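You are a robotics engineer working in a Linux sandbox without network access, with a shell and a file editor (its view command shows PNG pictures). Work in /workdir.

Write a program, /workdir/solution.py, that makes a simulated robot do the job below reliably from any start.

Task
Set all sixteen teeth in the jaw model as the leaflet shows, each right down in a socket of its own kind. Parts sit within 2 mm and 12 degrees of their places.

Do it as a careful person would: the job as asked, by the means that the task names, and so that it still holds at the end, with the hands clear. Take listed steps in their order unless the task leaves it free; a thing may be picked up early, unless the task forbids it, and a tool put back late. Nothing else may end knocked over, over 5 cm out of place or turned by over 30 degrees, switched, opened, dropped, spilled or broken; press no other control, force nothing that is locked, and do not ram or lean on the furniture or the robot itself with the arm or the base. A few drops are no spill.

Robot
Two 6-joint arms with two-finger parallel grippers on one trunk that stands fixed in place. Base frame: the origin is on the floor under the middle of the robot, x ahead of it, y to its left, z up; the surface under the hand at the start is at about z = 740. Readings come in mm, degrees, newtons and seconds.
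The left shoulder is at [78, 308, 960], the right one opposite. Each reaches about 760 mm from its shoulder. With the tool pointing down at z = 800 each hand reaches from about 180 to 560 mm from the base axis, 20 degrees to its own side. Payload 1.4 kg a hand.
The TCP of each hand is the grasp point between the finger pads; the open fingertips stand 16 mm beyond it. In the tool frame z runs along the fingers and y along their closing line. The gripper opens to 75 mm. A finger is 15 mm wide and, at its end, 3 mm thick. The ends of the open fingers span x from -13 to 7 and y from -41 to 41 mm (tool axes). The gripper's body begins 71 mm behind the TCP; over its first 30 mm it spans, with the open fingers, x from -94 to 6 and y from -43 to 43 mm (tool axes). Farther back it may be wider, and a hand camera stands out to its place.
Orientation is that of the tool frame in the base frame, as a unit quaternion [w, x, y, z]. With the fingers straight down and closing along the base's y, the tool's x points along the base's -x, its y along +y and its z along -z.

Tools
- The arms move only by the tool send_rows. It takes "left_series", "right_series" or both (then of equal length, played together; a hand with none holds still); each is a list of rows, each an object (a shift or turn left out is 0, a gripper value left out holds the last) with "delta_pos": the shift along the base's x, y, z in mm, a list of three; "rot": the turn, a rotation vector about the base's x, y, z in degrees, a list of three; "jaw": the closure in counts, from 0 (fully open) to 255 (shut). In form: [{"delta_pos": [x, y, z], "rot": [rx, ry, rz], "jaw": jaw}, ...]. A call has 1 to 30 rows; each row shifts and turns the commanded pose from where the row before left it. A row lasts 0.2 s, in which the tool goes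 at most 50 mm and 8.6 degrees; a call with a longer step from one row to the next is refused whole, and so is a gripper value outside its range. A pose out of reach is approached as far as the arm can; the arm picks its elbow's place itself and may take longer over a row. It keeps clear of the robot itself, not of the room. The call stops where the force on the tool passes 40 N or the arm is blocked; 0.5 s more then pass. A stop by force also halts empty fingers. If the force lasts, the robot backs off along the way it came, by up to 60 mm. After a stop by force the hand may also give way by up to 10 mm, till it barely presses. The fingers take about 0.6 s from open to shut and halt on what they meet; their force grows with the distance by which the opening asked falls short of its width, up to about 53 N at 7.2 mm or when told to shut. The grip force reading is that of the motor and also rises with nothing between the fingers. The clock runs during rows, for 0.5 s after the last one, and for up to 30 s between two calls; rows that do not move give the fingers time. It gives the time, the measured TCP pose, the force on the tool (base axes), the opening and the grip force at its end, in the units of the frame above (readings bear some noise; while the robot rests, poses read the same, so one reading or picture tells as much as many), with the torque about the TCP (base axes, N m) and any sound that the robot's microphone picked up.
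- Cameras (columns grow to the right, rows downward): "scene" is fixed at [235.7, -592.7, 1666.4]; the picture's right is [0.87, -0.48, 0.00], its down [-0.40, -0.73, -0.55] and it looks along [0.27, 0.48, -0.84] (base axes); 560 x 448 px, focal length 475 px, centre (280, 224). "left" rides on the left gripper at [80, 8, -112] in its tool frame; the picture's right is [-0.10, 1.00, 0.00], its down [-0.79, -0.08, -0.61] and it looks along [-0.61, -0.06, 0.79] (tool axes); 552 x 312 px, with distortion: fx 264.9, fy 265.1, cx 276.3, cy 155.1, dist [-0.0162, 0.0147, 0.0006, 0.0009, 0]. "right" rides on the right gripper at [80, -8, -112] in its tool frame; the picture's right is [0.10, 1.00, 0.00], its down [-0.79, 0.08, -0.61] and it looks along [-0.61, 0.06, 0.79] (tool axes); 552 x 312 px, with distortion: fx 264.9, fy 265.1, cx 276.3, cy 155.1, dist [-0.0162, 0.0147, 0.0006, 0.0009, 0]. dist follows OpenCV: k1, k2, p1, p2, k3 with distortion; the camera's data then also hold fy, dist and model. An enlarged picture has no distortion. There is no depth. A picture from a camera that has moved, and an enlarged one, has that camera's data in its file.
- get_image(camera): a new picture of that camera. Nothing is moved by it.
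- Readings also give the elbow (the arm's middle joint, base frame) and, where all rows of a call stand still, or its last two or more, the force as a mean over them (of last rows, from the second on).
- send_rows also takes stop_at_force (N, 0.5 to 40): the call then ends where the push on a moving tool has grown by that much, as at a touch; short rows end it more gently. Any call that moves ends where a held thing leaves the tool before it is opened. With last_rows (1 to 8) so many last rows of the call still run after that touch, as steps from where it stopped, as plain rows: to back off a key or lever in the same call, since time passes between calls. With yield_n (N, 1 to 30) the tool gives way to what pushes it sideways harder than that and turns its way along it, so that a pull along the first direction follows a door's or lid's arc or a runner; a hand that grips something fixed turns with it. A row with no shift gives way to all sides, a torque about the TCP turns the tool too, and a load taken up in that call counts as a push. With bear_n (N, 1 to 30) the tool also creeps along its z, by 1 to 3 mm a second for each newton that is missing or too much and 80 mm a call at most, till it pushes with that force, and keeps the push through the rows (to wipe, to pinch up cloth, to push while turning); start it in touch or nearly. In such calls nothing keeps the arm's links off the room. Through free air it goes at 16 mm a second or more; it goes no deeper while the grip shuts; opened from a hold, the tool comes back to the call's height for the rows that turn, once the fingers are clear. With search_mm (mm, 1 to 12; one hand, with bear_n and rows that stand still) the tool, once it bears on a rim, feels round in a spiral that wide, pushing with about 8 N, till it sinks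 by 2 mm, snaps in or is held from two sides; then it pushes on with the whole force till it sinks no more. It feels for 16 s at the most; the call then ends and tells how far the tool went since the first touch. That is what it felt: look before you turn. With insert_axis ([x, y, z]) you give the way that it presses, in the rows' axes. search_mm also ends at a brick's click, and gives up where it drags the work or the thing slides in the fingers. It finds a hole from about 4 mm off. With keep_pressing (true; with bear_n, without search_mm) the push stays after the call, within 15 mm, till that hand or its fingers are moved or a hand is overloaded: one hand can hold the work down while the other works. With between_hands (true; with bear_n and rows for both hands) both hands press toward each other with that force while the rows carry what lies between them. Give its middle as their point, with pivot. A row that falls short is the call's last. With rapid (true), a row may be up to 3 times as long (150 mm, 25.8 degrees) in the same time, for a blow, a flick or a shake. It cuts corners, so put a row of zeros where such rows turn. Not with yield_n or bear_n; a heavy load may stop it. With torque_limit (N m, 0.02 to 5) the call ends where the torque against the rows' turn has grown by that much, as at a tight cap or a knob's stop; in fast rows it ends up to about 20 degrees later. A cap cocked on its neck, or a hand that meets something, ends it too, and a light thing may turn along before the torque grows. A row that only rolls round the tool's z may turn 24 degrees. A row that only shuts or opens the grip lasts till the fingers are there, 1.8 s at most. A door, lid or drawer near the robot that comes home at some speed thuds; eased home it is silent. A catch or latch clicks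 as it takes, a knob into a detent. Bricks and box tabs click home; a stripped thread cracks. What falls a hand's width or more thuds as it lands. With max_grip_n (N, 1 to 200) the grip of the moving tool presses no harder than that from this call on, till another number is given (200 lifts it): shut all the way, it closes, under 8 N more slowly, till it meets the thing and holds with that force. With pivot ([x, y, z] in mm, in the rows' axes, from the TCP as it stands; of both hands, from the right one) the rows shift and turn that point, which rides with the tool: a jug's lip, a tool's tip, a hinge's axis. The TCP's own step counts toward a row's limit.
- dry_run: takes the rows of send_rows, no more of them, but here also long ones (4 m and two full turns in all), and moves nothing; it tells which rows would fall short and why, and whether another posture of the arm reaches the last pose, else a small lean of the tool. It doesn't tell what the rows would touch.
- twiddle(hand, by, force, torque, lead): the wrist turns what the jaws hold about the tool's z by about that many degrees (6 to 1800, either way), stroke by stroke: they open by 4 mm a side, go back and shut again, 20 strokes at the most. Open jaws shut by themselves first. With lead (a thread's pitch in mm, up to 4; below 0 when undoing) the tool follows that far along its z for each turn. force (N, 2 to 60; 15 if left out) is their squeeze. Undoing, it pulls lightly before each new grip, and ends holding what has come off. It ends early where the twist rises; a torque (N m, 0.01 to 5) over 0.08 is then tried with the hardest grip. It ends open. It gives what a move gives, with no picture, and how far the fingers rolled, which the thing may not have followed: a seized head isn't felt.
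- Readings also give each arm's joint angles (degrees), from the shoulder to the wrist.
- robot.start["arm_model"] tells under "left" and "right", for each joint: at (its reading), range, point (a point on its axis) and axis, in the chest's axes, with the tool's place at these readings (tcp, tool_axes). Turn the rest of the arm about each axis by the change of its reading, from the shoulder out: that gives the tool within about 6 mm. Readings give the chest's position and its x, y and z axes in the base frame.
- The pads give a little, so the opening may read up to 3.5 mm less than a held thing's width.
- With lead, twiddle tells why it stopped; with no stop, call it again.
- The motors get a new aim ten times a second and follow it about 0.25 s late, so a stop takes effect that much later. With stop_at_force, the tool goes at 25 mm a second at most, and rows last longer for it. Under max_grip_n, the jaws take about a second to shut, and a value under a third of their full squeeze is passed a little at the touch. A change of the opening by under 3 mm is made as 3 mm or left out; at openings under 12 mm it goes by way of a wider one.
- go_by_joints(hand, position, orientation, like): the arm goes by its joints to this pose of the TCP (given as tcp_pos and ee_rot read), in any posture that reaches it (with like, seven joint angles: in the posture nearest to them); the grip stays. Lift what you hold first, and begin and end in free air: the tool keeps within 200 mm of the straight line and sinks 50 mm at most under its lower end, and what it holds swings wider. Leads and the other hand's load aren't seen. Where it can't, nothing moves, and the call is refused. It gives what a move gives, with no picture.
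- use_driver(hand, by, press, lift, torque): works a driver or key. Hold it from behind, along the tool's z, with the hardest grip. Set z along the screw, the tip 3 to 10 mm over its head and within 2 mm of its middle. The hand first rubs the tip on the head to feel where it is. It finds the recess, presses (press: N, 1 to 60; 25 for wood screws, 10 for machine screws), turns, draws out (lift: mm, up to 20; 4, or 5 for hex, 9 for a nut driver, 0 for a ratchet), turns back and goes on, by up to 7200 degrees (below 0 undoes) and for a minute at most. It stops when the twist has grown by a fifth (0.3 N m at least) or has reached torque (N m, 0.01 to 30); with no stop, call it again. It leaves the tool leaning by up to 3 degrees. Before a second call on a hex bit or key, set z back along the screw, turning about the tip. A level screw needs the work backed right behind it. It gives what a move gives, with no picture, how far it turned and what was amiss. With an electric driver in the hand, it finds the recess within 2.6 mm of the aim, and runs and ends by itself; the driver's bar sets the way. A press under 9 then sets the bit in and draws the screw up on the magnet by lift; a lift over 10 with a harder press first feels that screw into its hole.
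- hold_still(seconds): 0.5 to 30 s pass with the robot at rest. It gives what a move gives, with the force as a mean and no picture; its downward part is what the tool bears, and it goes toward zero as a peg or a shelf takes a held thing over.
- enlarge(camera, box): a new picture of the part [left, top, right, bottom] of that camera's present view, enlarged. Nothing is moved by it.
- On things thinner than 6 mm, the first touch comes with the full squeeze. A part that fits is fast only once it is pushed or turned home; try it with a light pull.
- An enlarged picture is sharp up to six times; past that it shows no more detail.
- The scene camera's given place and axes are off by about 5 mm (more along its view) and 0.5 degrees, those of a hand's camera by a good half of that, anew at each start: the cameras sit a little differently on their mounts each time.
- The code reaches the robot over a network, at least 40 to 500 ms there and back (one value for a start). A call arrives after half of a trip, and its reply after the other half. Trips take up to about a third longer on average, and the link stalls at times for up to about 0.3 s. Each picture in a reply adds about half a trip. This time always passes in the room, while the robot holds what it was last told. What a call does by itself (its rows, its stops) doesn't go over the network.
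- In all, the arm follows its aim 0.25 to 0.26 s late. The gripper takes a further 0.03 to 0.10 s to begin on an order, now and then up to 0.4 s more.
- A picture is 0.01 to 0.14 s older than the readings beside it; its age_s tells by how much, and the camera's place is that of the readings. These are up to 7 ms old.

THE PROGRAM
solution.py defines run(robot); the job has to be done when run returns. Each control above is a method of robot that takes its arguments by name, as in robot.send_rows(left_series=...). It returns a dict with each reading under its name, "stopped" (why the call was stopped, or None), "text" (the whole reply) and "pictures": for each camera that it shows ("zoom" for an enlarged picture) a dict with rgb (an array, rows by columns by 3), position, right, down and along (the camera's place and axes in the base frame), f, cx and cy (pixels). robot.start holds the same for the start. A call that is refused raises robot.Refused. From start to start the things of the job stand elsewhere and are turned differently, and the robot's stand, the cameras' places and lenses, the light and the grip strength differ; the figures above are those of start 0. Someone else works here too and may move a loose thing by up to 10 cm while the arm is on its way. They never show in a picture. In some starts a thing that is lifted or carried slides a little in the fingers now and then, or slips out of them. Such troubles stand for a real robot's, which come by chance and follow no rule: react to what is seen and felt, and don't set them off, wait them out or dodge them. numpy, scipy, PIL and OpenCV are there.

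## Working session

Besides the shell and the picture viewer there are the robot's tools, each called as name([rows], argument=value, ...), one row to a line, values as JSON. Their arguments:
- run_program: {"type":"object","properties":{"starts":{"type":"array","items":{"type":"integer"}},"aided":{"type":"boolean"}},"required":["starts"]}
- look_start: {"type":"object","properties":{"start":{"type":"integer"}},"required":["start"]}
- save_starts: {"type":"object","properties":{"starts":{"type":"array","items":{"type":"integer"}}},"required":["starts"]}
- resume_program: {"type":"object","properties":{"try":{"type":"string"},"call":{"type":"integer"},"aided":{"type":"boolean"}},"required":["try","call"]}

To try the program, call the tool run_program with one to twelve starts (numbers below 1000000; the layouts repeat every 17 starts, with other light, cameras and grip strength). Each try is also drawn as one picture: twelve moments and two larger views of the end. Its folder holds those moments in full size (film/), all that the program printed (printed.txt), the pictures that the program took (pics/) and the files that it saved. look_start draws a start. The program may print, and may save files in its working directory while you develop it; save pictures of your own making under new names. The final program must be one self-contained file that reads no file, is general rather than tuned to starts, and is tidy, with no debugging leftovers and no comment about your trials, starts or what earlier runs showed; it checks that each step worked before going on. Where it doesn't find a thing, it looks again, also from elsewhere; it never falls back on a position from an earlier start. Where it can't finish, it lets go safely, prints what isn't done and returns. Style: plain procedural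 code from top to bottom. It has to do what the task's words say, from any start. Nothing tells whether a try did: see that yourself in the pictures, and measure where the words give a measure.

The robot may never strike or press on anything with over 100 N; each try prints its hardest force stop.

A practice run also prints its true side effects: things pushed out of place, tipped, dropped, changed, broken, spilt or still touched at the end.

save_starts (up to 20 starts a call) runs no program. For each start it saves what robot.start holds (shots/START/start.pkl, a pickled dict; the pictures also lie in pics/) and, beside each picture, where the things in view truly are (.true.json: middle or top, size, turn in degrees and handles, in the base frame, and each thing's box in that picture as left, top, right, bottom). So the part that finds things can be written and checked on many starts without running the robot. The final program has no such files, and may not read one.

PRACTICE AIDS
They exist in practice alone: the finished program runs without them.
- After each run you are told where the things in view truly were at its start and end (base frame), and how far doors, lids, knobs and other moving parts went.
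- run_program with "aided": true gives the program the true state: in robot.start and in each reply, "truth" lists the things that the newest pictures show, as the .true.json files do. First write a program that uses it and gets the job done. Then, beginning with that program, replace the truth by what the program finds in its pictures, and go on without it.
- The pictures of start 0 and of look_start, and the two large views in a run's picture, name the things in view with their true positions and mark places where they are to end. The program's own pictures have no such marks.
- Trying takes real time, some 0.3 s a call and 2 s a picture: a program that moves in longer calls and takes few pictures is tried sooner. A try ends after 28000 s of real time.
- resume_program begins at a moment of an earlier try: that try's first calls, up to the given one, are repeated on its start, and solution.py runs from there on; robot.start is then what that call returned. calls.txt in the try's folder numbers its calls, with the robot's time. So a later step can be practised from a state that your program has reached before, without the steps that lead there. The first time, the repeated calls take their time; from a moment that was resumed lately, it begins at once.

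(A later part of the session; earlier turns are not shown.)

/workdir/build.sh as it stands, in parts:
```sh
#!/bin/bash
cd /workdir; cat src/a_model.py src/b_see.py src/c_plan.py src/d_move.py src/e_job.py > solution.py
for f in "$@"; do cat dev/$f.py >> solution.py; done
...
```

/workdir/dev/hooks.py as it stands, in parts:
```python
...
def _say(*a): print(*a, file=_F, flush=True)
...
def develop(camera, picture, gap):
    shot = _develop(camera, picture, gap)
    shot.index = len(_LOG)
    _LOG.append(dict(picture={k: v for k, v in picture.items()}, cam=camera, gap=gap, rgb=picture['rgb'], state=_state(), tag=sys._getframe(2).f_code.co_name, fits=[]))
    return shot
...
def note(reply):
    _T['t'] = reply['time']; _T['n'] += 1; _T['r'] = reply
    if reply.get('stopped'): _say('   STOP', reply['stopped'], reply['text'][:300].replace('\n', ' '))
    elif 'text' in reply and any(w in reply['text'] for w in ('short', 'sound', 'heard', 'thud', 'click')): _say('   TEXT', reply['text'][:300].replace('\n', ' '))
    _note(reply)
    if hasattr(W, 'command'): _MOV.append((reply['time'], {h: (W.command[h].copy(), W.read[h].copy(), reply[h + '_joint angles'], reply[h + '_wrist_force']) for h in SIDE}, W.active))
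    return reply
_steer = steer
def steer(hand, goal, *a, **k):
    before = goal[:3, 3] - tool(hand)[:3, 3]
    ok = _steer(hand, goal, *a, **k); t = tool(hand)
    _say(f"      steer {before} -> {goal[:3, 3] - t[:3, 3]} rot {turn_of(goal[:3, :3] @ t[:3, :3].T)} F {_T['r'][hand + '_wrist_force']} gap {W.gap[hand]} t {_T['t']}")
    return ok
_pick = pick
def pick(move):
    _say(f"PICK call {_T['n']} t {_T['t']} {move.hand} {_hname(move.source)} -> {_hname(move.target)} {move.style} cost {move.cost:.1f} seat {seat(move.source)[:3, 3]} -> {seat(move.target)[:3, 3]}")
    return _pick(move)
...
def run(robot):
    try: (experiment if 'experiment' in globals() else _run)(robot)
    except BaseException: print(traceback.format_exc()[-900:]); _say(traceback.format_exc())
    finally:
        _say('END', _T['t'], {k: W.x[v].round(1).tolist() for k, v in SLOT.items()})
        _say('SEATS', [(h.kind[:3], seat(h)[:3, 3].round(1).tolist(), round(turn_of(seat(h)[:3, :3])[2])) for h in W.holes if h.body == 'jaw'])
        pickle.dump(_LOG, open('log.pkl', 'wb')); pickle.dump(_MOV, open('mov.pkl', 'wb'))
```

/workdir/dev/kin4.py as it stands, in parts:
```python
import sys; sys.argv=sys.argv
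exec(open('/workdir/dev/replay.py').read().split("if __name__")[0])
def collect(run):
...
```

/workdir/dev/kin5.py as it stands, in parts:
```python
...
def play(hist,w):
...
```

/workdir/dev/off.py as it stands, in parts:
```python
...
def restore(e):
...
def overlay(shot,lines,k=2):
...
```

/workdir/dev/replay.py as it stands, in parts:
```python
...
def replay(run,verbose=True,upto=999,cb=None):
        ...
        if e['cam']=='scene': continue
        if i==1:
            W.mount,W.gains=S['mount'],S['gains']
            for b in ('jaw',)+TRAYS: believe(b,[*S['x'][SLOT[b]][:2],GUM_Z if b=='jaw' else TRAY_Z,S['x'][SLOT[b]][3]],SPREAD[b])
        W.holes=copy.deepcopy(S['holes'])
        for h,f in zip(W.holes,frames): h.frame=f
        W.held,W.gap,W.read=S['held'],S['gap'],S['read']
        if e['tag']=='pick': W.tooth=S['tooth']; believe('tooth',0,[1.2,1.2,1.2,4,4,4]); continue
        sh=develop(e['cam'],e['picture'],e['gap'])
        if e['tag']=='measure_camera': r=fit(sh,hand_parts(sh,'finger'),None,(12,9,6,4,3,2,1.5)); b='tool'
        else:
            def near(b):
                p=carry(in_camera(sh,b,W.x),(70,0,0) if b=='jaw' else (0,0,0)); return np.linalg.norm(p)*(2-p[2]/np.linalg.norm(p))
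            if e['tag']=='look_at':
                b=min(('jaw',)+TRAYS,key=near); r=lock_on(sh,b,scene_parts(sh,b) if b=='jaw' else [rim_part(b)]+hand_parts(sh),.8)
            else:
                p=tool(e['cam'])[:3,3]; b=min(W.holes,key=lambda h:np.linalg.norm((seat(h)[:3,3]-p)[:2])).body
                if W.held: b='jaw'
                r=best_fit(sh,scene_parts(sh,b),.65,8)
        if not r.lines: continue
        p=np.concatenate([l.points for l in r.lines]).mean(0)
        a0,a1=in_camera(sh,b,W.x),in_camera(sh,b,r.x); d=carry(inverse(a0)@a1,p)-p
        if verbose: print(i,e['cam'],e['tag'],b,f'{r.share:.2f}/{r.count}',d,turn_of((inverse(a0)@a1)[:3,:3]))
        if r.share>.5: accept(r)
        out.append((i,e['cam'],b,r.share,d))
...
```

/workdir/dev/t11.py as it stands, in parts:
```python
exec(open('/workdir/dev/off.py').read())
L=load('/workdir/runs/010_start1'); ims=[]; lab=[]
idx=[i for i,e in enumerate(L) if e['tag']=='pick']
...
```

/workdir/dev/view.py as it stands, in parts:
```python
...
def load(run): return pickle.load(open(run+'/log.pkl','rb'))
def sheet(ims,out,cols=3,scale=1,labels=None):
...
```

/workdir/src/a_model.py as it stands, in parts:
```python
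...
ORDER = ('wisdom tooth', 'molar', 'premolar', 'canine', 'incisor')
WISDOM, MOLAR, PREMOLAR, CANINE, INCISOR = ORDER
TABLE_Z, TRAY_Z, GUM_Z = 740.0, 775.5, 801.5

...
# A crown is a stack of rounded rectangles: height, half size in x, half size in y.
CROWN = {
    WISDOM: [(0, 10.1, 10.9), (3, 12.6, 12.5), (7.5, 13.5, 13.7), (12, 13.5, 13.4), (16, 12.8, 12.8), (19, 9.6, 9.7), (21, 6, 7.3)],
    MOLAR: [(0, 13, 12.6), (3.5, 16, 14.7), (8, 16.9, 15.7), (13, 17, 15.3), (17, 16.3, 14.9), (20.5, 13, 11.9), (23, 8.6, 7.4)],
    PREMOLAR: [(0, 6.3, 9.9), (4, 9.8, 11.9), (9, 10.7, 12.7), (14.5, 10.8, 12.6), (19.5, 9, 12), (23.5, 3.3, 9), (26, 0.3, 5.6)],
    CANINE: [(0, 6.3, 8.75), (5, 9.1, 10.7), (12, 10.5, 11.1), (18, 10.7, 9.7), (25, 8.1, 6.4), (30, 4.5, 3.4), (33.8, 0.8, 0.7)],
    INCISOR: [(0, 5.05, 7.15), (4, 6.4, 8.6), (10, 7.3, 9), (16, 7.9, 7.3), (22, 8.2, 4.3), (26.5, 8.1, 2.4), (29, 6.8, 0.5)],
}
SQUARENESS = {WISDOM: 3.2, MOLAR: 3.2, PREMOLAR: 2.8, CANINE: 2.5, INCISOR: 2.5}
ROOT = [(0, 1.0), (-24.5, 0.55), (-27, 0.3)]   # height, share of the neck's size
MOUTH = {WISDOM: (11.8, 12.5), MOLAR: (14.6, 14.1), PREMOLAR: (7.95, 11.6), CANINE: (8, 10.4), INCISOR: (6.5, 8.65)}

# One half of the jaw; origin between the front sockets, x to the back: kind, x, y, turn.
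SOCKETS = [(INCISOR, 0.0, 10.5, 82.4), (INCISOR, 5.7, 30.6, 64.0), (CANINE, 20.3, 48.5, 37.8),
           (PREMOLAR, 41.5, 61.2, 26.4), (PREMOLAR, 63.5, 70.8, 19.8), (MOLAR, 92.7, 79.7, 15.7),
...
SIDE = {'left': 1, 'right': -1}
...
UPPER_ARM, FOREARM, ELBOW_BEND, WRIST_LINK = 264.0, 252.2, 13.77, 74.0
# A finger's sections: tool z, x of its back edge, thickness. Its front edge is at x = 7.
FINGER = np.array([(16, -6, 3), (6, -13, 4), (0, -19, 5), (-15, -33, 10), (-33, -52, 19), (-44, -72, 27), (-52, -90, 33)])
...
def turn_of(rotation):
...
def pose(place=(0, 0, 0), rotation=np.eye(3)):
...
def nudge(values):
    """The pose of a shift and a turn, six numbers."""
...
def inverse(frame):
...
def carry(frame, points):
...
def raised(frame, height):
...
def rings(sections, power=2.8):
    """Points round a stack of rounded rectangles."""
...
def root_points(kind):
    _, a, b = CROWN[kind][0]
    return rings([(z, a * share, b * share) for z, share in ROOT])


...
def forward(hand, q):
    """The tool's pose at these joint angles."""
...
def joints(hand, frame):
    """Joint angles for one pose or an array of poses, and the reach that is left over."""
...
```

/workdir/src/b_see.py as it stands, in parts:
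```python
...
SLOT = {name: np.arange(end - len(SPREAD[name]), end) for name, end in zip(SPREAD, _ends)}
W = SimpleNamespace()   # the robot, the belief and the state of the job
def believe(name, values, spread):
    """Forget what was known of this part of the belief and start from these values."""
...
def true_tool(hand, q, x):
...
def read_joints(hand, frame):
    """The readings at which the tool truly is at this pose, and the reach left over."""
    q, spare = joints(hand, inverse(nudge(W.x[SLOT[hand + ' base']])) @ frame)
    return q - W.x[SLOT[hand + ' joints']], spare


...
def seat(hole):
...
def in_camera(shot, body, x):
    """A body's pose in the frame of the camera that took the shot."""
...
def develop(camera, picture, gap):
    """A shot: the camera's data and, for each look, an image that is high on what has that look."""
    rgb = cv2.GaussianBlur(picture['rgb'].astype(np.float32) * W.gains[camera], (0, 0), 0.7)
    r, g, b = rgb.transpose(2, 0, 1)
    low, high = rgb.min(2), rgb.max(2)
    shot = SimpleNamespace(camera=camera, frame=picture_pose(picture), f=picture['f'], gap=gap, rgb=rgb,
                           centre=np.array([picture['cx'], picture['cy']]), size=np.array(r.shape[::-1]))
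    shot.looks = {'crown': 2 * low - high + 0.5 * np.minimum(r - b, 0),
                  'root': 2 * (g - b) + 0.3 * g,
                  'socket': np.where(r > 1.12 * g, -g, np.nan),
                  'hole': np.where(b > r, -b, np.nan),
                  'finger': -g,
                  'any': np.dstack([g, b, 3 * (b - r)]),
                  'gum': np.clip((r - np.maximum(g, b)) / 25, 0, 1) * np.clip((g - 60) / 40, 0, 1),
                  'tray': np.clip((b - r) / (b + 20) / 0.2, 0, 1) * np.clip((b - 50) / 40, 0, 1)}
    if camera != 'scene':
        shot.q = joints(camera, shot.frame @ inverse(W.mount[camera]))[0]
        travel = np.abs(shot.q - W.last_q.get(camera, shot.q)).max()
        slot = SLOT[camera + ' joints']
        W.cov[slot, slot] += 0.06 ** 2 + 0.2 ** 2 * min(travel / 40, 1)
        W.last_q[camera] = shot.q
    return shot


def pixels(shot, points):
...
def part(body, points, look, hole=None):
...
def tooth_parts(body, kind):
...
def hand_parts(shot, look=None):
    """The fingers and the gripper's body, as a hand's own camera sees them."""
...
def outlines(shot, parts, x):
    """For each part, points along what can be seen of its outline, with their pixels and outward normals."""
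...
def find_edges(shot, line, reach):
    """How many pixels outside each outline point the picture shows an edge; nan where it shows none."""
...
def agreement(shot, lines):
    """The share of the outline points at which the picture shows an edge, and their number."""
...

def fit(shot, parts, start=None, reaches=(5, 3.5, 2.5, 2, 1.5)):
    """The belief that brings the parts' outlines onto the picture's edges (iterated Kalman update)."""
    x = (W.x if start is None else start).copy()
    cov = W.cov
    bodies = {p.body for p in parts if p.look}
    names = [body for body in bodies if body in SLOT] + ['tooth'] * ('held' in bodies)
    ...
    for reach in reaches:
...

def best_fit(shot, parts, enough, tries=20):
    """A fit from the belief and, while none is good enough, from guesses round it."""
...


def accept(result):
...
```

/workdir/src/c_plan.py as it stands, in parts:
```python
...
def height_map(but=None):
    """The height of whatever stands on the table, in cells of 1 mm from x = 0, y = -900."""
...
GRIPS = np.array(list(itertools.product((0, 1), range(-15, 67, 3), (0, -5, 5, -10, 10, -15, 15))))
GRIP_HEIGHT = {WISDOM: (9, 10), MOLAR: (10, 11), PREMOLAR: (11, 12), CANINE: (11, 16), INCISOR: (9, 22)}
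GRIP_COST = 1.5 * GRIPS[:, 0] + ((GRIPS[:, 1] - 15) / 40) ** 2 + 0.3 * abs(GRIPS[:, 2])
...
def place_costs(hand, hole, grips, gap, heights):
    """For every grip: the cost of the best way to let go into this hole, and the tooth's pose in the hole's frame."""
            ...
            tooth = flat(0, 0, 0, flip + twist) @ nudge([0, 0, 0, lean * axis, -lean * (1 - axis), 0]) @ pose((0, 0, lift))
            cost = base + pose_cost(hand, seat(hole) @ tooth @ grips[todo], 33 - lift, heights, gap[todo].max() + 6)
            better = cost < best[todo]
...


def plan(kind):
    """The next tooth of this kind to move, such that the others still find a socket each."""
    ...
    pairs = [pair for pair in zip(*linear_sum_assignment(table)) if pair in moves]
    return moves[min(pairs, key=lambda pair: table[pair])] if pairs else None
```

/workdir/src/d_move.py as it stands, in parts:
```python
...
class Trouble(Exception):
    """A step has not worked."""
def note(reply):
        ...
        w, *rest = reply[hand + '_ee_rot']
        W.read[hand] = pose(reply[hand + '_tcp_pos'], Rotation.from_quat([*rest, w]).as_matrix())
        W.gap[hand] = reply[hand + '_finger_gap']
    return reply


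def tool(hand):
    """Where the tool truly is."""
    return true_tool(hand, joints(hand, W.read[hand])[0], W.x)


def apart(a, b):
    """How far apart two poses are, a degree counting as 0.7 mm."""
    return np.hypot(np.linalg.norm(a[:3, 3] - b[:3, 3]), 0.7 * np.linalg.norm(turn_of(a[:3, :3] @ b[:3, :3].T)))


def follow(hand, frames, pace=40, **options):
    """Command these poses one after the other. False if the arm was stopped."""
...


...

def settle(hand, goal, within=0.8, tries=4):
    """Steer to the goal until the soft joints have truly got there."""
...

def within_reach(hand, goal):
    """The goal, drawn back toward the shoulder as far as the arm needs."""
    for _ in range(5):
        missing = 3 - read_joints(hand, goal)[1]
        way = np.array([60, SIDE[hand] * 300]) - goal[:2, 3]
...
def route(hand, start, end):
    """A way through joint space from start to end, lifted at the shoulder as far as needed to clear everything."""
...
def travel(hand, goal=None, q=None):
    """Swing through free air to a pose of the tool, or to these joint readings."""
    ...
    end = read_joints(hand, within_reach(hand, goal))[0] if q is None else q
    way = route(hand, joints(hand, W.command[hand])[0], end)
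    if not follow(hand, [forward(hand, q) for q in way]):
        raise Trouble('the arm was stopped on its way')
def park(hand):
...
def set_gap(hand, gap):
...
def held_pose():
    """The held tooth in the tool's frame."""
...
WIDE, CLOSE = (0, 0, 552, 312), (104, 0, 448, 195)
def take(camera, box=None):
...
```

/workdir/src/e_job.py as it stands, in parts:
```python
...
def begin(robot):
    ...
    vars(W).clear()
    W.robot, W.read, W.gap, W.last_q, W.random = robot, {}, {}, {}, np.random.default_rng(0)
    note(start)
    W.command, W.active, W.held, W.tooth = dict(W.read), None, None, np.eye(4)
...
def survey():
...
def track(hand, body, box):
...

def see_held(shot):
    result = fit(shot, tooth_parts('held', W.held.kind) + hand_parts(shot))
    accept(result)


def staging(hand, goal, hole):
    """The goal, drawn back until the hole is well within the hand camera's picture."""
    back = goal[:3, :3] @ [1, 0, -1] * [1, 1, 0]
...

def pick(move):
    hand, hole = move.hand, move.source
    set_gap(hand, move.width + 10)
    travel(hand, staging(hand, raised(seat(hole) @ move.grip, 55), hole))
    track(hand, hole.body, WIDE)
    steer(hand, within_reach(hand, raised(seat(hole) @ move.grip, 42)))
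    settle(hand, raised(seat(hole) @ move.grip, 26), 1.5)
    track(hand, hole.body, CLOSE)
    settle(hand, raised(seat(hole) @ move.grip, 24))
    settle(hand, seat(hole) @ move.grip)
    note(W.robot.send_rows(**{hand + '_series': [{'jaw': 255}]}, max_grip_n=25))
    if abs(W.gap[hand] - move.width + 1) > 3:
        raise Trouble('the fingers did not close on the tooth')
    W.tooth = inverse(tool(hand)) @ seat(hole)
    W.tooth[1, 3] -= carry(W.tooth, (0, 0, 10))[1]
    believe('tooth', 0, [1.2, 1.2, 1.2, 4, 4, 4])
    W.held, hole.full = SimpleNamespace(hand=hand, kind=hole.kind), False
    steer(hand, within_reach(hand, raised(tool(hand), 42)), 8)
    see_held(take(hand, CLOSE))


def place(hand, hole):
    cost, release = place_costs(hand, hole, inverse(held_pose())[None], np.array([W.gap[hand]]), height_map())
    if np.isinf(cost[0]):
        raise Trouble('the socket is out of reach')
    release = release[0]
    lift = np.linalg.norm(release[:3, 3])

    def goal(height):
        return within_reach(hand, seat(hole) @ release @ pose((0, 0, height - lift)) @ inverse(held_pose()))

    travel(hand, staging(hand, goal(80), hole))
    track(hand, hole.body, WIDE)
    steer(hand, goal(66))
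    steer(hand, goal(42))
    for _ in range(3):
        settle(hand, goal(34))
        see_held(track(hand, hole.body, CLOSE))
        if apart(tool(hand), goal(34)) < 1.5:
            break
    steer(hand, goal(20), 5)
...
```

View /workdir/pics/m.png

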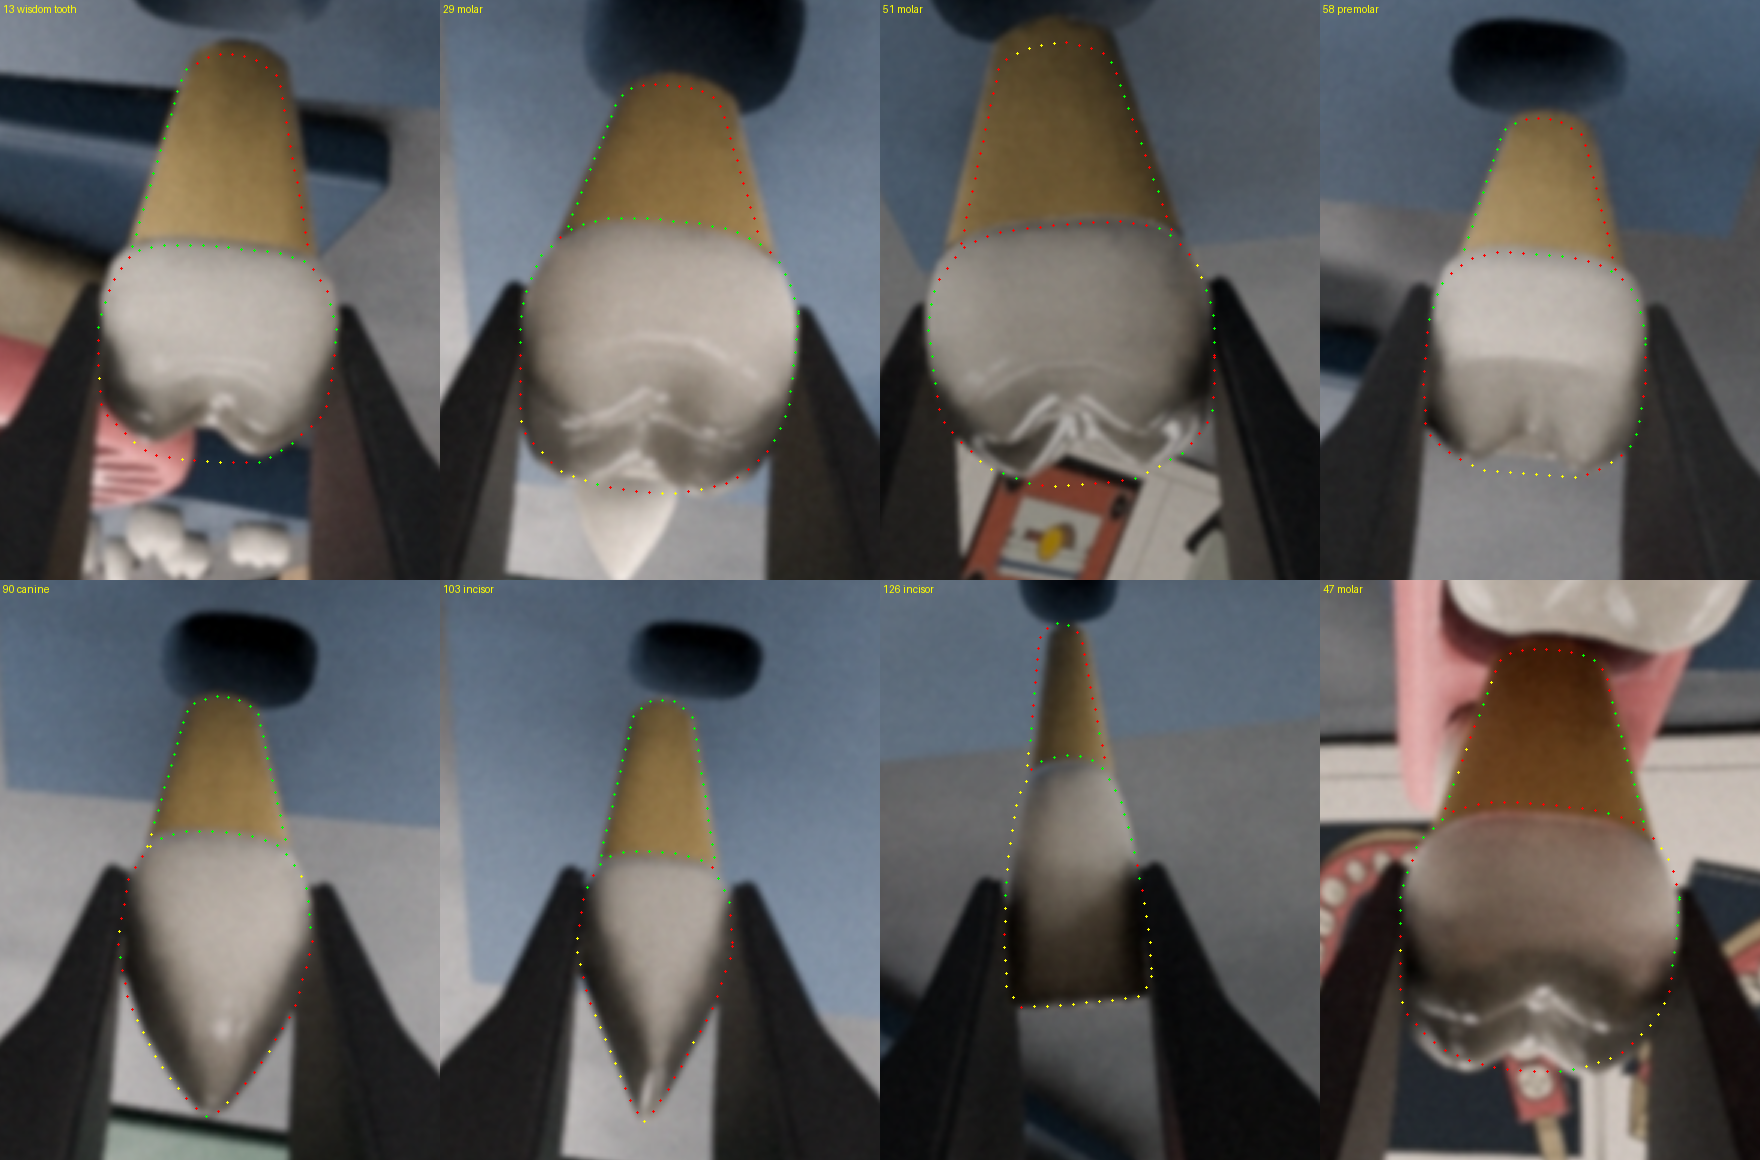

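```bash
cd /workdir && cat dev/ba.py
```

```text
exec(open('/workdir/dev/off.py').read())
from scipy.optimize import least_squares
from scipy.sparse import lil_matrix
keep=pickle.load(open('/workdir/dev/keep.pkl','rb'))
items=[]
for s in (0,2,7,16):
    setup(s); L=load(f'/workdir/runs/008_start{s}')
    for (s_,i,body,T) in keep:
        if s_==s:
            sh=shotof(L[i]); sh.looks={'crown':sh.looks['crown']}; sh.rgb=None
            items.append(dict(sh=sh,T=T,holes=[h for h in W.holes if h.body==body],tool=None if sh.camera=='scene' else in_camera(sh,'tool',W.x)))
# close views of run 007
setup(0); L8=load('/workdir/runs/008_start0'); L=load('/workdir/runs/007_start0')
for i in [3,25]+list(range(33,46))+list(range(26,33)):
    sh=shotof(L8[i]); body='jaw' if L8[i]['tag']=='jaw' else TRAYS[1]; parts=hole_parts(body)+hand_parts(sh)
    accept(lock_on(sh,body,parts,.85) if i==33 else fit(sh,parts,None,(9,7,5,3,2)))
for i in (8,9,18,19,20,28,29,30,38,39,40,48,49,50,58):
    sh=shotof(L[i]); r=fit(sh,hole_parts(TRAYS[1])+hand_parts(sh),None,(9,7,5,3,2,2)); print(i,round(r.share,2),end='; ')
    if i%10!=8 or i==8: accept(r)
    hs=[h for h in W.holes if h.body==TRAYS[1]]
    if i%10==8 and i!=8: hs=[max(r.lines,key=lambda l:len(l.uv)*l.share).part.hole]
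    items.append(dict(sh=sh,T=in_camera(sh,TRAYS[1],r.x),holes=hs,tool=in_camera(sh,'tool',W.x)))
print(len(items))
C0=np.array([CROWN[k] for k in ORDER],float); pw=np.full(5,2.8); C=C0.copy(); bias=0
cur={}
in_camera=lambda sh,body,x:cur[body]
for it,reach in enumerate((2.5,2,1.5,1.5)):
    M=[]
    for j,d in enumerate(items):
        sh=d['sh']; cur.update(tool=d['tool'],t=d['T'])
        parts=[part('t',carry(h.frame,rings(C[ORDER.index(h.kind)],pw[ORDER.index(h.kind)])),'crown',h) for h in d['holes']]+hand_parts(sh)
        for l in outlines(sh,parts,None):
            o=find_edges(sh,l,reach); g=np.isfinite(o); g[1::2]=False
            if g.sum(): M.append((j,ORDER.index(l.part.hole.kind),l.part.hole.frame,l.normal[g],((l.uv[g]*l.normal[g]).sum(1)+o[g]),np.hypot(.6,.5*l.scale)))
    def res(x):
        c=C0.copy(); c[:,:,1:]=x[:70].reshape(5,7,2); P=[rings(c[k],x[70+k]) for k in range(5)]
        Ts=[nudge(x[76+6*j:82+6*j]*[1,1,1,.2,.2,.2])@d['T'] for j,d in enumerate(items)]
        r=[((n@pixels(items[j]['sh'],carry(Ts[j]@F,P[k])).T).max(1)+x[75]-e)/w for j,k,F,n,e,w in M]
        return np.concatenate(r+[(x[:70]-C0[:,:,1:].ravel())*1.0,(x[70:75]-2.8)*2,[x[75]],x[76:]*.2])
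    x0=np.r_[C[:,:,1:].ravel(),pw,bias,np.zeros(6*len(items))]; n=sum(len(m[4]) for m in M)
    Sp=lil_matrix((n+len(x0),len(x0))); a=0
    for j,k,F,nn,e,w in M:
        b=a+len(e); Sp[a:b,14*k:14*k+14]=1; Sp[a:b,70+k]=1; Sp[a:b,75]=1; Sp[a:b,76+6*j:82+6*j]=1; a=b
    for k in range(len(x0)): Sp[n+k,k]=1
    r=least_squares(res,x0,jac_sparsity=Sp,loss='soft_l1',f_scale=.5,max_nfev=12,diff_step=None,x_scale='jac')
    x=r.x; C[:,:,1:]=x[:70].reshape(5,7,2); pw=x[70:75]; bias=x[75]
    for j,d in enumerate(items): d['T']=nudge(x[76+6*j:82+6*j]*[1,1,1,.2,.2,.2])@d['T']
    print(it,n,np.median(np.abs(r.fun[:n])).round(3),pw.round(2),round(bias,2),flush=True)
for k in range(5): print(ORDER[k],[tuple(v) for v in C[k].round(1).tolist()])
```

```bash
cd /workdir && cat > dev/ba2.py <<'E'
exec(open('/workdir/dev/off.py').read())
from scipy.optimize import least_squares
L=load('/workdir/runs/010_start1'); items=[]
idx=[i for i,e in enumerate(L) if e['tag']=='pick']
for i in idx:
    sh=restore(L[i]); W.x[SLOT['tooth']]=0
    items.append(dict(sh=sh,T=in_camera(sh,'held',W.x)@pose((0,0,.5)),k=ORDER.index(W.held.kind),tool=in_camera(sh,'tool',W.x)))
N0=np.array([CROWN[k][0][1:] for k in ORDER]); p=np.r_[N0.ravel(),.58*N0.ravel(),28,2.8]; p0=p.copy()
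def root(p,k): return rings([(0,*p[2*k:2*k+2]),(-p[20],*p[10+2*k:12+2*k])],p[21])
cur={}; in_camera=lambda sh,body,x:cur[body]
d6=np.zeros((len(items),6))
for it,reach in enumerate((2.5,2,1.5,1.5)):
    M=[]
    for j,d in enumerate(items):
        sh=d['sh']; cur.update(tool=d['tool'],t=d['T']@nudge(d6[j]))
        ls=outlines(sh,[part('t',root(p,d['k']),'root')]+hand_parts(sh),None); d['l']=ls
        for l in ls:
            o=find_edges(sh,l,reach); g=np.isfinite(o)&(l.points[:,2]<-1.5)
            M.append((j,d['k'],l.normal[g],((l.uv[g]*l.normal[g]).sum(1)+o[g]),.3*l.scale))
    def res(x):
        D=x[22:].reshape(-1,6)
        r=[((n@pixels(items[j]['sh'],carry(items[j]['T']@nudge(D[j]),root(x,k))).T).max(1)-e)/w for j,k,n,e,w in M]
        return np.concatenate(r+[(x[:22]-p0)/np.r_[[.3]*10,[1]*10,.3,.5],(D/[.5,.5,.5,1.5,1.5,1.5]).ravel()])
    r=least_squares(res,np.r_[p,d6.ravel()],loss='soft_l1',max_nfev=10); p=r.x[:22]; d6=r.x[22:].reshape(-1,6)
    print(np.median(np.abs(r.fun)),p[:10].reshape(5,2).tolist().__repr__()[:0],p[:10],p[10:20],p[20:],p[10:20]/p[:10])
print(d6)
sheet([overlay(d['sh'],d['l'],3)[280:600,620:1060] for d in items[::2]],'/workdir/pics/m.png',4,1)
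E
python3 dev/ba2.py
```

```text
0.5669621939034027  [10.11 11.08 13.07 13.02  6.31  9.87  6.3   8.73  5.02  6.94] [5.75 5.49 7.21 6.89 3.24 4.91 3.73 4.56 2.33 2.96] [27.38  2.36] [0.57 0.5  0.55 0.53 0.51 0.5  0.59 0.52 0.46 0.43]
0.41011361201160224  [10.12 11.56 13.06 13.46  6.33 10.23  6.31  8.96  5.23  7.32] [5.7  5.51 7.53 7.04 3.06 4.69 3.62 4.28 1.79 2.65] [27.38  2.47] [0.56 0.48 0.58 0.52 0.48 0.46 0.57 0.48 0.34 0.36]
0.3718114684871487  [10.1  11.47 13.   12.6   6.33 10.54  6.3   8.79  5.09  7.12] [5.96 5.71 7.44 7.36 3.19 4.84 3.84 4.55 2.16 3.13] [27.24  2.18] [0.59 0.5  0.57 0.58 0.5  0.46 0.61 0.52 0.43 0.44]
0.36211602443774527  [10.11 11.74 13.02 12.99  6.32 10.67  6.31  8.97  5.44  7.45] [6.02 5.75 7.35 7.64 3.23 5.02 3.79 4.54 2.25 3.35] [27.19  2.07] [0.6  0.49 0.56 0.59 0.51 0.47 0.6  0.51 0.41 0.45]
[[ 0.11 -0.01 -0.1  -1.08  0.49 -0.16]
 [-0.02 -0.14 -0.02  0.17 -0.19 -0.05]
 [ 0.15  0.46  0.35  2.33 -0.02  0.05]
 [ 0.36  0.7  -0.49  1.4  -0.6   0.14]
 [ 0.34  0.27  0.43 -0.03 -1.52 -0.19]
 [ 0.39  0.35 -0.81 -0.31 -0.22 -0.05]
 [ 0.14  0.14 -0.07 -3.02 -0.31 -0.19]
 [ 1.03  0.59  1.13  0.77 -1.5   0.09]
 [ 0.28  0.6  -0.25  0.38 -0.11 -0.13]
 [ 0.05  0.12 -0.05 -1.02  0.28  0.02]
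 [ 0.25  0.06  0.23 -0.02 -1.41 -0.06]
 [ 0.54  0.58 -0.43  0.22 -1.23 -0.01]
 [ 0.2   0.18  0.2   0.03 -0.52 -0.02]
 [ 0.14  0.34  0.14  1.19 -1.44  0.07]
 [ 0.09  0.47 -0.01  0.42  0.37 -0.03]
 [-0.33  0.18  0.17  1.18  1.65  0.05]]
```

View /workdir/pics/m.png

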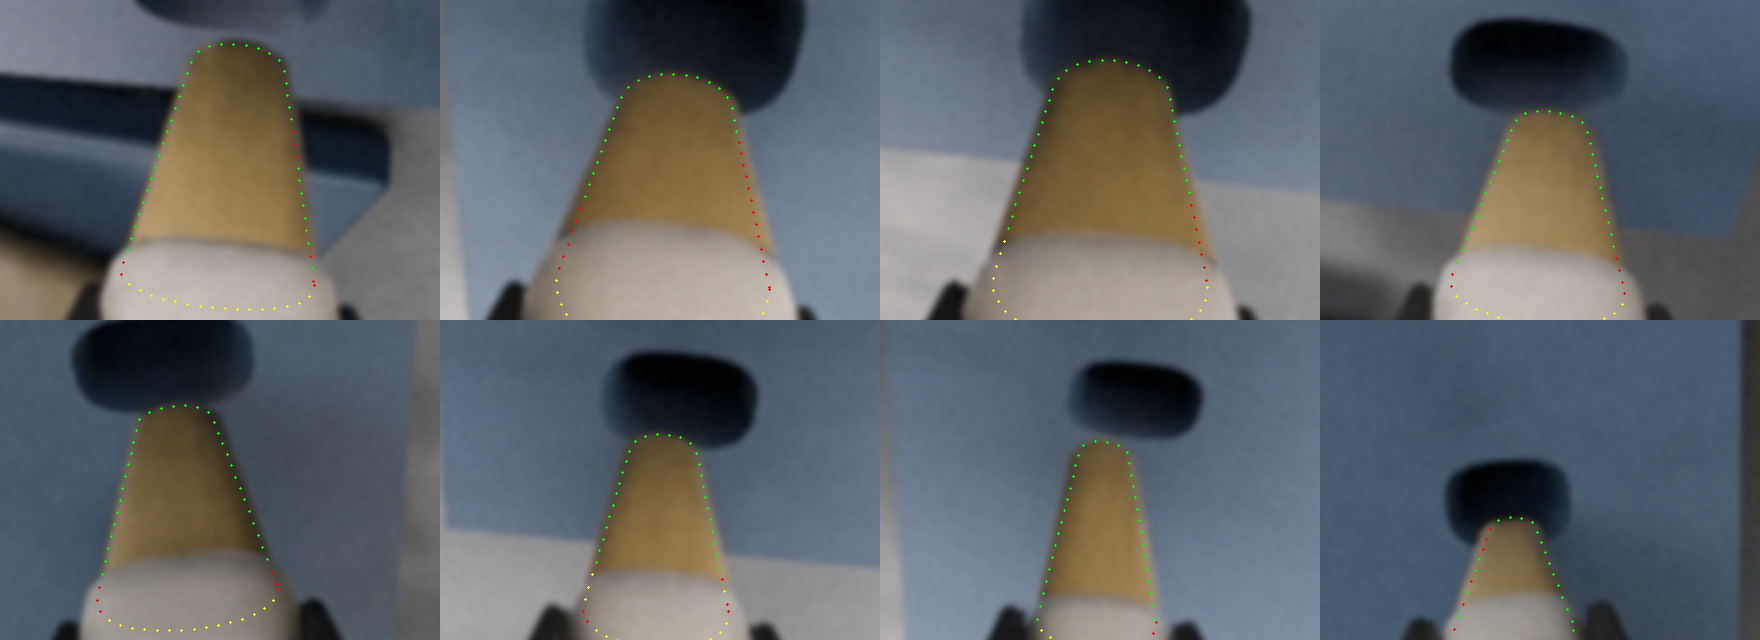

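```bash
cd /workdir && python3 - <<'E'
import re,numpy as np
p='src/a_model.py'; s=open(p).read()
s=s.replace("740.0, 775.5, 801.5","740.0, 776.0, 802.0")
a=s.index("CROWN = {"); b=s.index("# One half of the jaw")
s=s[:a]+'''CROWN = {
    WISDOM: [(0, 11, 11.7), (2.5, 12.6, 12.5), (7, 13.5, 13.6), (11.5, 13.5, 13.4), (15.5, 12.8, 12.8), (18.5, 9.6, 9.7), (20, 6, 7.3)],
    MOLAR: [(0, 13.8, 13.3), (3, 16, 14.7), (7.5, 16.9, 15.6), (12.5, 17, 15.3), (16.5, 16.3, 14.9), (20, 13, 11.9), (22, 8.6, 7.4)],
    PREMOLAR: [(0, 7.1, 10.7), (3.5, 9.8, 11.9), (8.5, 10.7, 12.6), (14, 10.7, 12.5), (19, 9, 12), (23, 3.3, 9), (25, 0.3, 5.6)],
    CANINE: [(0, 7.1, 9.4), (4.5, 9.1, 10.7), (11.5, 10.5, 11), (17.5, 10.6, 9.7), (24.5, 8.1, 6.4), (29.5, 4.5, 3.4), (33, 0.8, 0.7)],
    INCISOR: [(0, 5.6, 7.7), (3.5, 6.4, 8.6), (9.5, 7.3, 9), (15.5, 7.9, 7.3), (21.5, 8.1, 4.3), (26, 8.1, 2.4), (28, 6.8, 0.5)],
}
SQUARENESS = {WISDOM: 3.2, MOLAR: 3.2, PREMOLAR: 2.8, CANINE: 2.5, INCISOR: 2.5}
ROOT = 27.7   # length; it tapers from the neck to a flat tip of these half sizes
TIP = {WISDOM: (5.7, 5.7), MOLAR: (7.2, 7), PREMOLAR: (3.3, 5), CANINE: (3.5, 4.5), INCISOR: (2.4, 3.4)}
MOUTH = {WISDOM: (11.8, 12.5), MOLAR: (14.6, 14.1), PREMOLAR: (7.95, 11.6), CANINE: (8, 10.4), INCISOR: (6.5, 8.65)}

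'''+s[b:]
s=s.replace('''    _, a, b = CROWN[kind][0]
    return rings([(z, a * share, b * share) for z, share in ROOT])''','''    return rings([CROWN[kind][0], (-ROOT, *TIP[kind])], 2.4)''')
open(p,'w').write(s)

p='src/b_see.py'; s=open(p).read()
a=s.index("def fit(shot"); b=s.index("def best_fit")
s=s[:a]+'''def evidence(shot, line, reach, frame, slopes, step):
    """Normal equations from one outline. It may be a little off as a whole: wider, or shifted."""
    offset = find_edges(shot, line, reach)
    good = np.isfinite(offset)
    offset, normal, points = offset[good], line.normal[good], np.pad(line.points[good], ((0, 0), (0, 1)), constant_values=1)
    seen = points @ frame[:3].T
    outward = np.column_stack([normal, -(normal * seen[:, :2]).sum(1) / seen[:, 2]]) * shot.f / seen[:, 2:]
    slope = np.einsum('kij,mj,mi->mk', slopes[:, :3], points, outward)
    rows = np.column_stack([slope, np.hypot(0.15, 0.25 * line.scale) * np.column_stack([normal, np.full(len(normal), 1.5)])])
    weighted = rows.T / (0.4 ** 2 + (0.5 * line.scale) ** 2 + (offset * 3 / reach) ** 2)
    normals = weighted @ np.column_stack([rows, offset + slope @ step])
    normals[-3:, -4:-1] += np.eye(3)
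    normals = normals[:-3] - normals[:-3, -4:-1] @ np.linalg.solve(normals[-3:, -4:-1], normals[-3:])
    return normals[:, :-4], normals[:, -1]


def fit(shot, parts, start=None, reaches=(5, 3.5, 2.5, 2, 1.5)):
    """The belief that brings the parts' outlines onto the picture's edges (iterated Kalman update)."""
    x = (W.x if start is None else start).copy()
    bodies = {p.body for p in parts if p.look}
    names = [body for body in bodies if body in SLOT] + ['tooth'] * ('held' in bodies)
    names += ['scene'] if shot.camera == 'scene' else [shot.camera + what for what in (' joints', ' base', ' camera')]
    used, eye = np.concatenate([SLOT[name] for name in names]), np.eye(len(x))
    for reach in reaches:
        frames = {body: in_camera(shot, body, x) for body in bodies}
        slopes = {body: np.array([(in_camera(shot, body, x + 0.01 * eye[k]) - frames[body]) / 0.01 for k in used]) for body in bodies}
        information, pull = 0 * eye, 0 * x
        for line in outlines(shot, parts, x):
            more, towards = evidence(shot, line, reach, frames[line.part.body], slopes[line.part.body], (x - W.x)[used])
            information[np.ix_(used, used)] += more
            pull[used] += towards
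        cov = np.linalg.solve(eye + W.cov @ information, W.cov)
        x = W.x + cov @ pull
    lines = outlines(shot, parts, x)
    share, count = agreement(shot, lines)
    return SimpleNamespace(x=x, cov=(cov + cov.T) / 2, lines=lines, share=share, count=count)


'''+s[b:]
s=s.replace("shot.q = joints(camera, shot.frame @ inverse(W.mount[camera]))[0]","shot.q = joints(camera, shot.frame @ inverse(W.mount[camera]))[0] - W.play[camera]")
s=s.replace("return q - W.x[SLOT[hand + ' joints']], spare","return q - W.x[SLOT[hand + ' joints']] + W.play[hand], spare")
open(p,'w').write(s)

p='src/d_move.py'; s=open(p).read()
s=s.replace('''        W.read[hand] = pose(reply[hand + '_tcp_pos'], Rotation.from_quat([*rest, w]).as_matrix())
''','''        W.read[hand] = pose(reply[hand + '_tcp_pos'], Rotation.from_quat([*rest, w]).as_matrix())
        q = joints(hand, W.read[hand])[0]
        W.play[hand] = np.clip(W.play[hand] + (q - W.q.get(hand, q)) / 2, -PLAY, PLAY)
        W.q[hand] = q
''')
s=s.replace("return true_tool(hand, joints(hand, W.read[hand])[0], W.x)","return true_tool(hand, W.q[hand] - W.play[hand], W.x)")
a=s.index("def apart"); b=s.index("def follow")
s=s[:a]+'''def apart(a, b):
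    """How far apart two poses are; a millimetre of height counts as 0.4 and a degree as 0.7."""
    return np.hypot(np.linalg.norm((a - b)[:3, 3] * [1, 1, 0.4]), 0.7 * np.linalg.norm(turn_of(a[:3, :3] @ b[:3, :3].T)))


'''+s[b:]
a=s.index("def steer"); b=s.index("def settle")
s=s[:a]+'''def steer(hand, *goals, pace=12):
    """Move the tool straight to each goal, with a lead for what the soft joints have lately lagged."""
    W.lag[hand] += 0.55 * (np.clip(joints(hand, W.command[hand])[0] - W.q[hand], -2, 2) - W.lag[hand])
    return follow(hand, [forward(hand, read_joints(hand, within_reach(hand, goal))[0] + W.lag[hand]) for goal in goals], pace)


'''+s[b:]
s=s.replace("def settle(hand, goal, within=0.8, tries=4):","def settle(hand, goal, within=1.0, tries=4):")
s=s.replace("missing = 3 - read_joints","missing = 2 - read_joints")
s=s.replace("""    way = route(hand, joints(hand, W.command[hand])[0], end)
""","""    way, W.lag[hand] = route(hand, joints(hand, W.command[hand])[0], end), np.zeros(6)
""")
open(p,'w').write(s)
p='src/a_model.py'; s=open(p).read()
s=s.replace("# A finger's sections","PLAY = np.array([0.1, 0.03, 0, 0, 0, 0])   # how far each joint trails its reading after a move\n# A finger's sections")
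open(p,'w').write(s)

p='src/c_plan.py'; s=open(p).read()
s=s.replace("return moves[min(pairs, key=lambda pair: table[pair])] if pairs else None",
"return min((moves[pair] for pair in pairs), key=lambda move: move.cost - 10 * move.target.frame[0, 3], default=None)")
s=s.replace("33 - lift, heights","34 - lift, heights")
s=s.replace("GRIP_HEIGHT = {WISDOM: (9, 10), MOLAR: (10, 11), PREMOLAR: (11, 12), CANINE: (11, 16), INCISOR: (9, 22)}","GRIP_HEIGHT = {WISDOM: (9, 10), MOLAR: (10, 11), PREMOLAR: (11, 12), CANINE: (10.5, 16), INCISOR: (9, 21.5)}")
open(p,'w').write(s)

p='src/e_job.py'; s=open(p).read()
s=s.replace("""    W.robot, W.read, W.gap, W.last_q, W.random = robot, {}, {}, {}, np.random.default_rng(0)
""","""    W.robot, W.read, W.gap, W.q, W.last_q, W.random = robot, {}, {}, {}, {}, np.random.default_rng(0)
    W.play, W.lag = ({hand: np.zeros(6) for hand in SIDE} for _ in range(2))
""")
a=s.index("def see_held"); b=s.index("def staging")
s=s[:a]+'''def see_held(shot):
    believe('tooth', 0, [1, 0.7, 1, 2, 2, 1])
    result = fit(shot, tooth_parts('held', W.held.kind) + hand_parts(shot))
    accept(result)


'''+s[b:]
a=s.index("def pick(move)")
s=s[:a]+'''def pick(move):
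    hand, hole = move.hand, move.source

    def goal(height):
        return raised(seat(hole) @ move.grip, height)

    set_gap(hand, move.width + 10)
    travel(hand, staging(hand, goal(55), hole))
    track(hand, hole.body, WIDE)
    steer(hand, goal(44), goal(26))
    track(hand, hole.body, CLOSE)
    settle(hand, goal(24), 1.5)
    steer(hand, goal(1))
    settle(hand, goal(0))
    note(W.robot.send_rows(**{hand + '_series': [{'jaw': 255}]}, max_grip_n=25))
    if abs(W.gap[hand] - move.width + 1) > 3:
        raise Trouble('the fingers did not close on the tooth')
    W.tooth = inverse(tool(hand)) @ seat(hole)
    W.tooth[1, 3] -= carry(W.tooth, (0, 0, 10))[1]
    W.held, hole.full = SimpleNamespace(hand=hand, kind=hole.kind), False
    steer(hand, raised(tool(hand), 44), pace=8)
    see_held(take(hand, CLOSE))


def place(hand, hole):
    cost, release = place_costs(hand, hole, inverse(held_pose())[None], np.array([W.gap[hand]]), height_map())
    if np.isinf(cost[0]):
        raise Trouble('the socket is out of reach')
    release = release[0]
    lift = np.linalg.norm(release[:3, 3])

    def goal(height):
        return seat(hole) @ release @ pose((0, 0, height - lift)) @ inverse(held_pose())

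    travel(hand, staging(hand, goal(80), hole))
    if W.gap[hand] < 10:
        W.held = None
        raise Trouble('lost the tooth')
    track(hand, hole.body, WIDE)
    steer(hand, goal(68), goal(40))
    for attempt in range(3):
        see_held(track(hand, hole.body, CLOSE))
        settle(hand, goal(34))
        steer(hand, goal(33), goal(lift), pace=6)
        if tool(hand)[2, 3] - goal(lift)[2, 3] < 6:
            break
        steer(hand, goal(40))
    settle(hand, goal(lift), 2, 1)
    set_gap(hand, W.gap[hand] + 7)
    W.held, hole.full = None, True
    steer(hand, raised(tool(hand), 42), pace=8)
    track(hand, hole.body, CLOSE)


def run(robot):
    begin(robot)
    survey()
    for kind in ORDER:
        while any(hole.kind == kind and hole.body != 'jaw' and hole.full for hole in W.holes):
            move = plan(kind)
            pick(move)
            place(move.hand, move.target)
    park(W.active)
'''
open(p,'w').write(s)

p='dev/hooks.py'; s=open(p).read()
a=s.index("def steer("); b=s.index("_pick = pick")
s=s[:a]+'''def steer(hand, *goals, **k):
    goal = goals[-1]; before = goal[:3, 3] - tool(hand)[:3, 3]
    ok = _steer(hand, *goals, **k); t = tool(hand)
    _say(f"      steer {before} -> {goal[:3, 3] - t[:3, 3]} rot {turn_of(goal[:3, :3] @ t[:3, :3].T)} F {_T['r'][hand + '_wrist_force']} gap {W.gap[hand]} t {_T['t']}")
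    return ok
class _Robot:
    def __init__(s, r): s.r = r; s.start = r.start; s.Refused = r.Refused
    def __getattr__(s, n):
        def f(**k):
            rep = getattr(s.r, n)(**k); _T['calls'] = _T.get('calls', 0) + 1; _T['truth'] = rep.get('truth'); return rep
        return f
'''+s[b:]
s=s.replace("(experiment if 'experiment' in globals() else _run)(robot)","(experiment if 'experiment' in globals() else _run)(_Robot(robot))")
s=s.replace("fits=[]))","fits=[], truth=_T.get('truth'), call=_T.get('calls')))").replace("PICK call {_T['n']}","PICK call {_T['calls']}")
s=s.replace("print(traceback.format_exc()[-900:])","print(traceback.format_exc()[-200:])")
s=s.replace("""reply['text'][:300].replace('\\n', ' '))
    _note""","""[l for l in reply['text'].split('\\n') if any(w in l for w in ('short', 'sound', 'heard', 'thud', 'click'))])
    _note""")
open(p,'w').write(s)
p='dev/replay.py'; s=open(p).read()
s=s.replace("        sh=develop(","        if 'play' in S: W.play,W.q=S['play'],S['q']\n        sh=develop(").replace("p=tool(e['cam'])[:3,3]","p=W.read[e['cam']][:3,3]")
open(p,'w').write(s)
E
./build.sh hooks; time python3 dev/replay.py 010_start1 48
```

```text
988 solution.py
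1 left look_at jaw 0.99/389 [-15.1   0.3  -4.8] [-1.1   1.87  4.92]
2 left measure_camera tool 0.97/69 [ 2.33 -2.28 -1.58] [ 0.07 -0.04 -0.04]
3 left look_at jaw 1.00/447 [ 1.39 -0.86  0.19] [-0.44  0.18  0.06]
4 left look_at tray 1 0.96/250 [ 1.78 -2.86 -0.16] [ 0.07 -0.02 -1.11]
5 left measure_camera tool 0.93/69 [-0.02 -0.01 -0.12] [ 0.02 -0.04  0.  ]
6 right look_at jaw 0.97/390 [-9.3  -5.02 -3.52] [ 0.64  0.96 -1.59]
7 right measure_camera tool 1.00/68 [-0.43  1.47  0.89] [-0.04 -0.02  0.02]
8 right look_at jaw 0.99/450 [-0.92  1.2   0.27] [ 0.11  0.03 -0.04]
9 right look_at tray 2 1.00/296 [ 3.86 -4.68  0.17] [-0.09 -0.42 -0.36]
10 right measure_camera tool 1.00/68 [-0.   -0.01 -0.  ] [-0.   -0.04 -0.01]
11 right track tray 2 0.84/631 [-0.4   1.46  1.33] [ 0.21  0.64 -0.54]
12 right track tray 2 0.88/187 [-0.99  2.32  0.95] [0.41 0.01 0.16]
14 right track jaw 1.00/338 [-0.88 -2.73 -2.62] [-0.27  0.26 -0.27]
15 right track jaw 1.00/75 [ 0.56 -2.39  0.95] [-0.06 -0.08 -0.16]
16 right track jaw 1.00/73 [-0.61  1.23 -0.13] [0.04 0.05 0.14]
17 right track jaw 1.00/74 [-0.05  0.34  0.51] [ 0.   -0.05  0.04]
18 right track jaw 0.76/93 [-0.41  0.56  0.14] [0.   0.02 0.08]
19 left track tray 1 0.65/395 [-1.4   1.31  2.75] [-0.72  0.75 -0.09]
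20 left track tray 1 0.72/535 [0.03 1.5  0.53] [0.27 0.08 0.01]
22 left track jaw 0.90/348 [-0.86 -2.51  0.63] [-0.27  0.   -0.11]
23 left track jaw 1.00/71 [1.3  0.93 2.71] [-0.05 -0.24  0.1 ]
24 left track jaw 1.00/67 [ 0.   -0.87  0.61] [-0.04 -0.06 -0.07]
25 left track jaw 1.00/66 [-0.1  -0.09  0.17] [ 0.01  0.01 -0.01]
26 left track jaw 0.76/84 [ 0.07 -0.48  0.74] [-0.04 -0.08 -0.04]
27 right track tray 2 0.83/518 [-0.32 -0.24 -1.51] [-0.32 -0.3   0.36]
28 right track tray 2 0.79/488 [ 1.87 -0.4   0.31] [ 0.05 -0.12 -0.21]
30 right track jaw 0.91/382 [-0.48  2.19  1.24] [ 0.26 -0.07  0.11]
31 right track jaw 1.00/97 [ 0.97 -1.    0.99] [ 0.03 -0.1  -0.11]
32 right track jaw 1.00/91 [ 0.3  -0.49  0.22] [-0.01 -0.01 -0.05]
33 right track jaw 0.77/192 [-0.26 -0.2   0.12] [-0.04  0.02  0.01]
34 left track tray 1 0.81/235 [ 1.68  0.06 -2.85] [-0.13 -0.36 -0.08]
35 left track tray 1 0.78/185 [-1.35 -0.82  0.55] [-0.03  0.09  0.12]
37 left track jaw 0.85/411 [-1.02  0.46 -0.62] [ 0.09  0.09 -0.06]
38 left track jaw 1.00/91 [0.78 1.05 1.07] [-0.02 -0.1   0.13]
39 left track jaw 0.98/97 [-0.11  0.42 -0.14] [0.02 0.06 0.01]
40 left track jaw 0.97/93 [-0.37 -1.47  0.13] [-0.06 -0.01 -0.15]
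41 left track jaw 0.69/166 [-0.03  0.1   0.46] [ 0.02 -0.04  0.01]
42 right track tray 2 0.79/218 [-2.02  0.51 -1.56] [-0.14  0.12  0.31]
43 right track tray 2 0.83/186 [ 1.56 -0.59  0.4 ] [-0.01 -0.09 -0.12]
45 right track jaw 0.68/330 [-0.8   1.77 -0.12] [0.15 0.   0.05]
46 right track jaw 0.88/75 [ 0.99 -1.51  1.01] [ 0.   -0.1  -0.11]
47 right track jaw 0.87/75 [ 0.14 -0.14  0.36] [-0.   -0.03 -0.02]
{'scene': [0.0, 0.0, 0.0, 0.0, 0.0, 0.0], 'tooth': [0.0, 0.0, 0.0, 0.0, 0.0, 0.0], 'jaw': [491.1, -8.6, 802.2, -4.1], 'tray 1': [474.2, 293.8, 775.9, -121.1], 'tray 2': [480.0, -328.2, 775.9, -84.1], 'left joints': [0.5, 0.1, 0.7, -2.1, 0.7, -3.0], 'left base': [-1.7, 3.1, 1.5, 0.2, -0.1, -0.0], 'left camera': [2.5, 1.9, 2.8, 0.5, 0.1, 0.1], 'right joints': [0.4, 0.5, 0.2, -0.8, 0.3, -1.2], 'right base': [7.3, 0.6, 1.1, 0.1, -0.4, 0.1], 'right camera': [-1.7, 1.5, -1.0, 0.3, 0.1, -0.0]}
real	0m4.561s
user	0m3.905s
sys	0m0.323s
```

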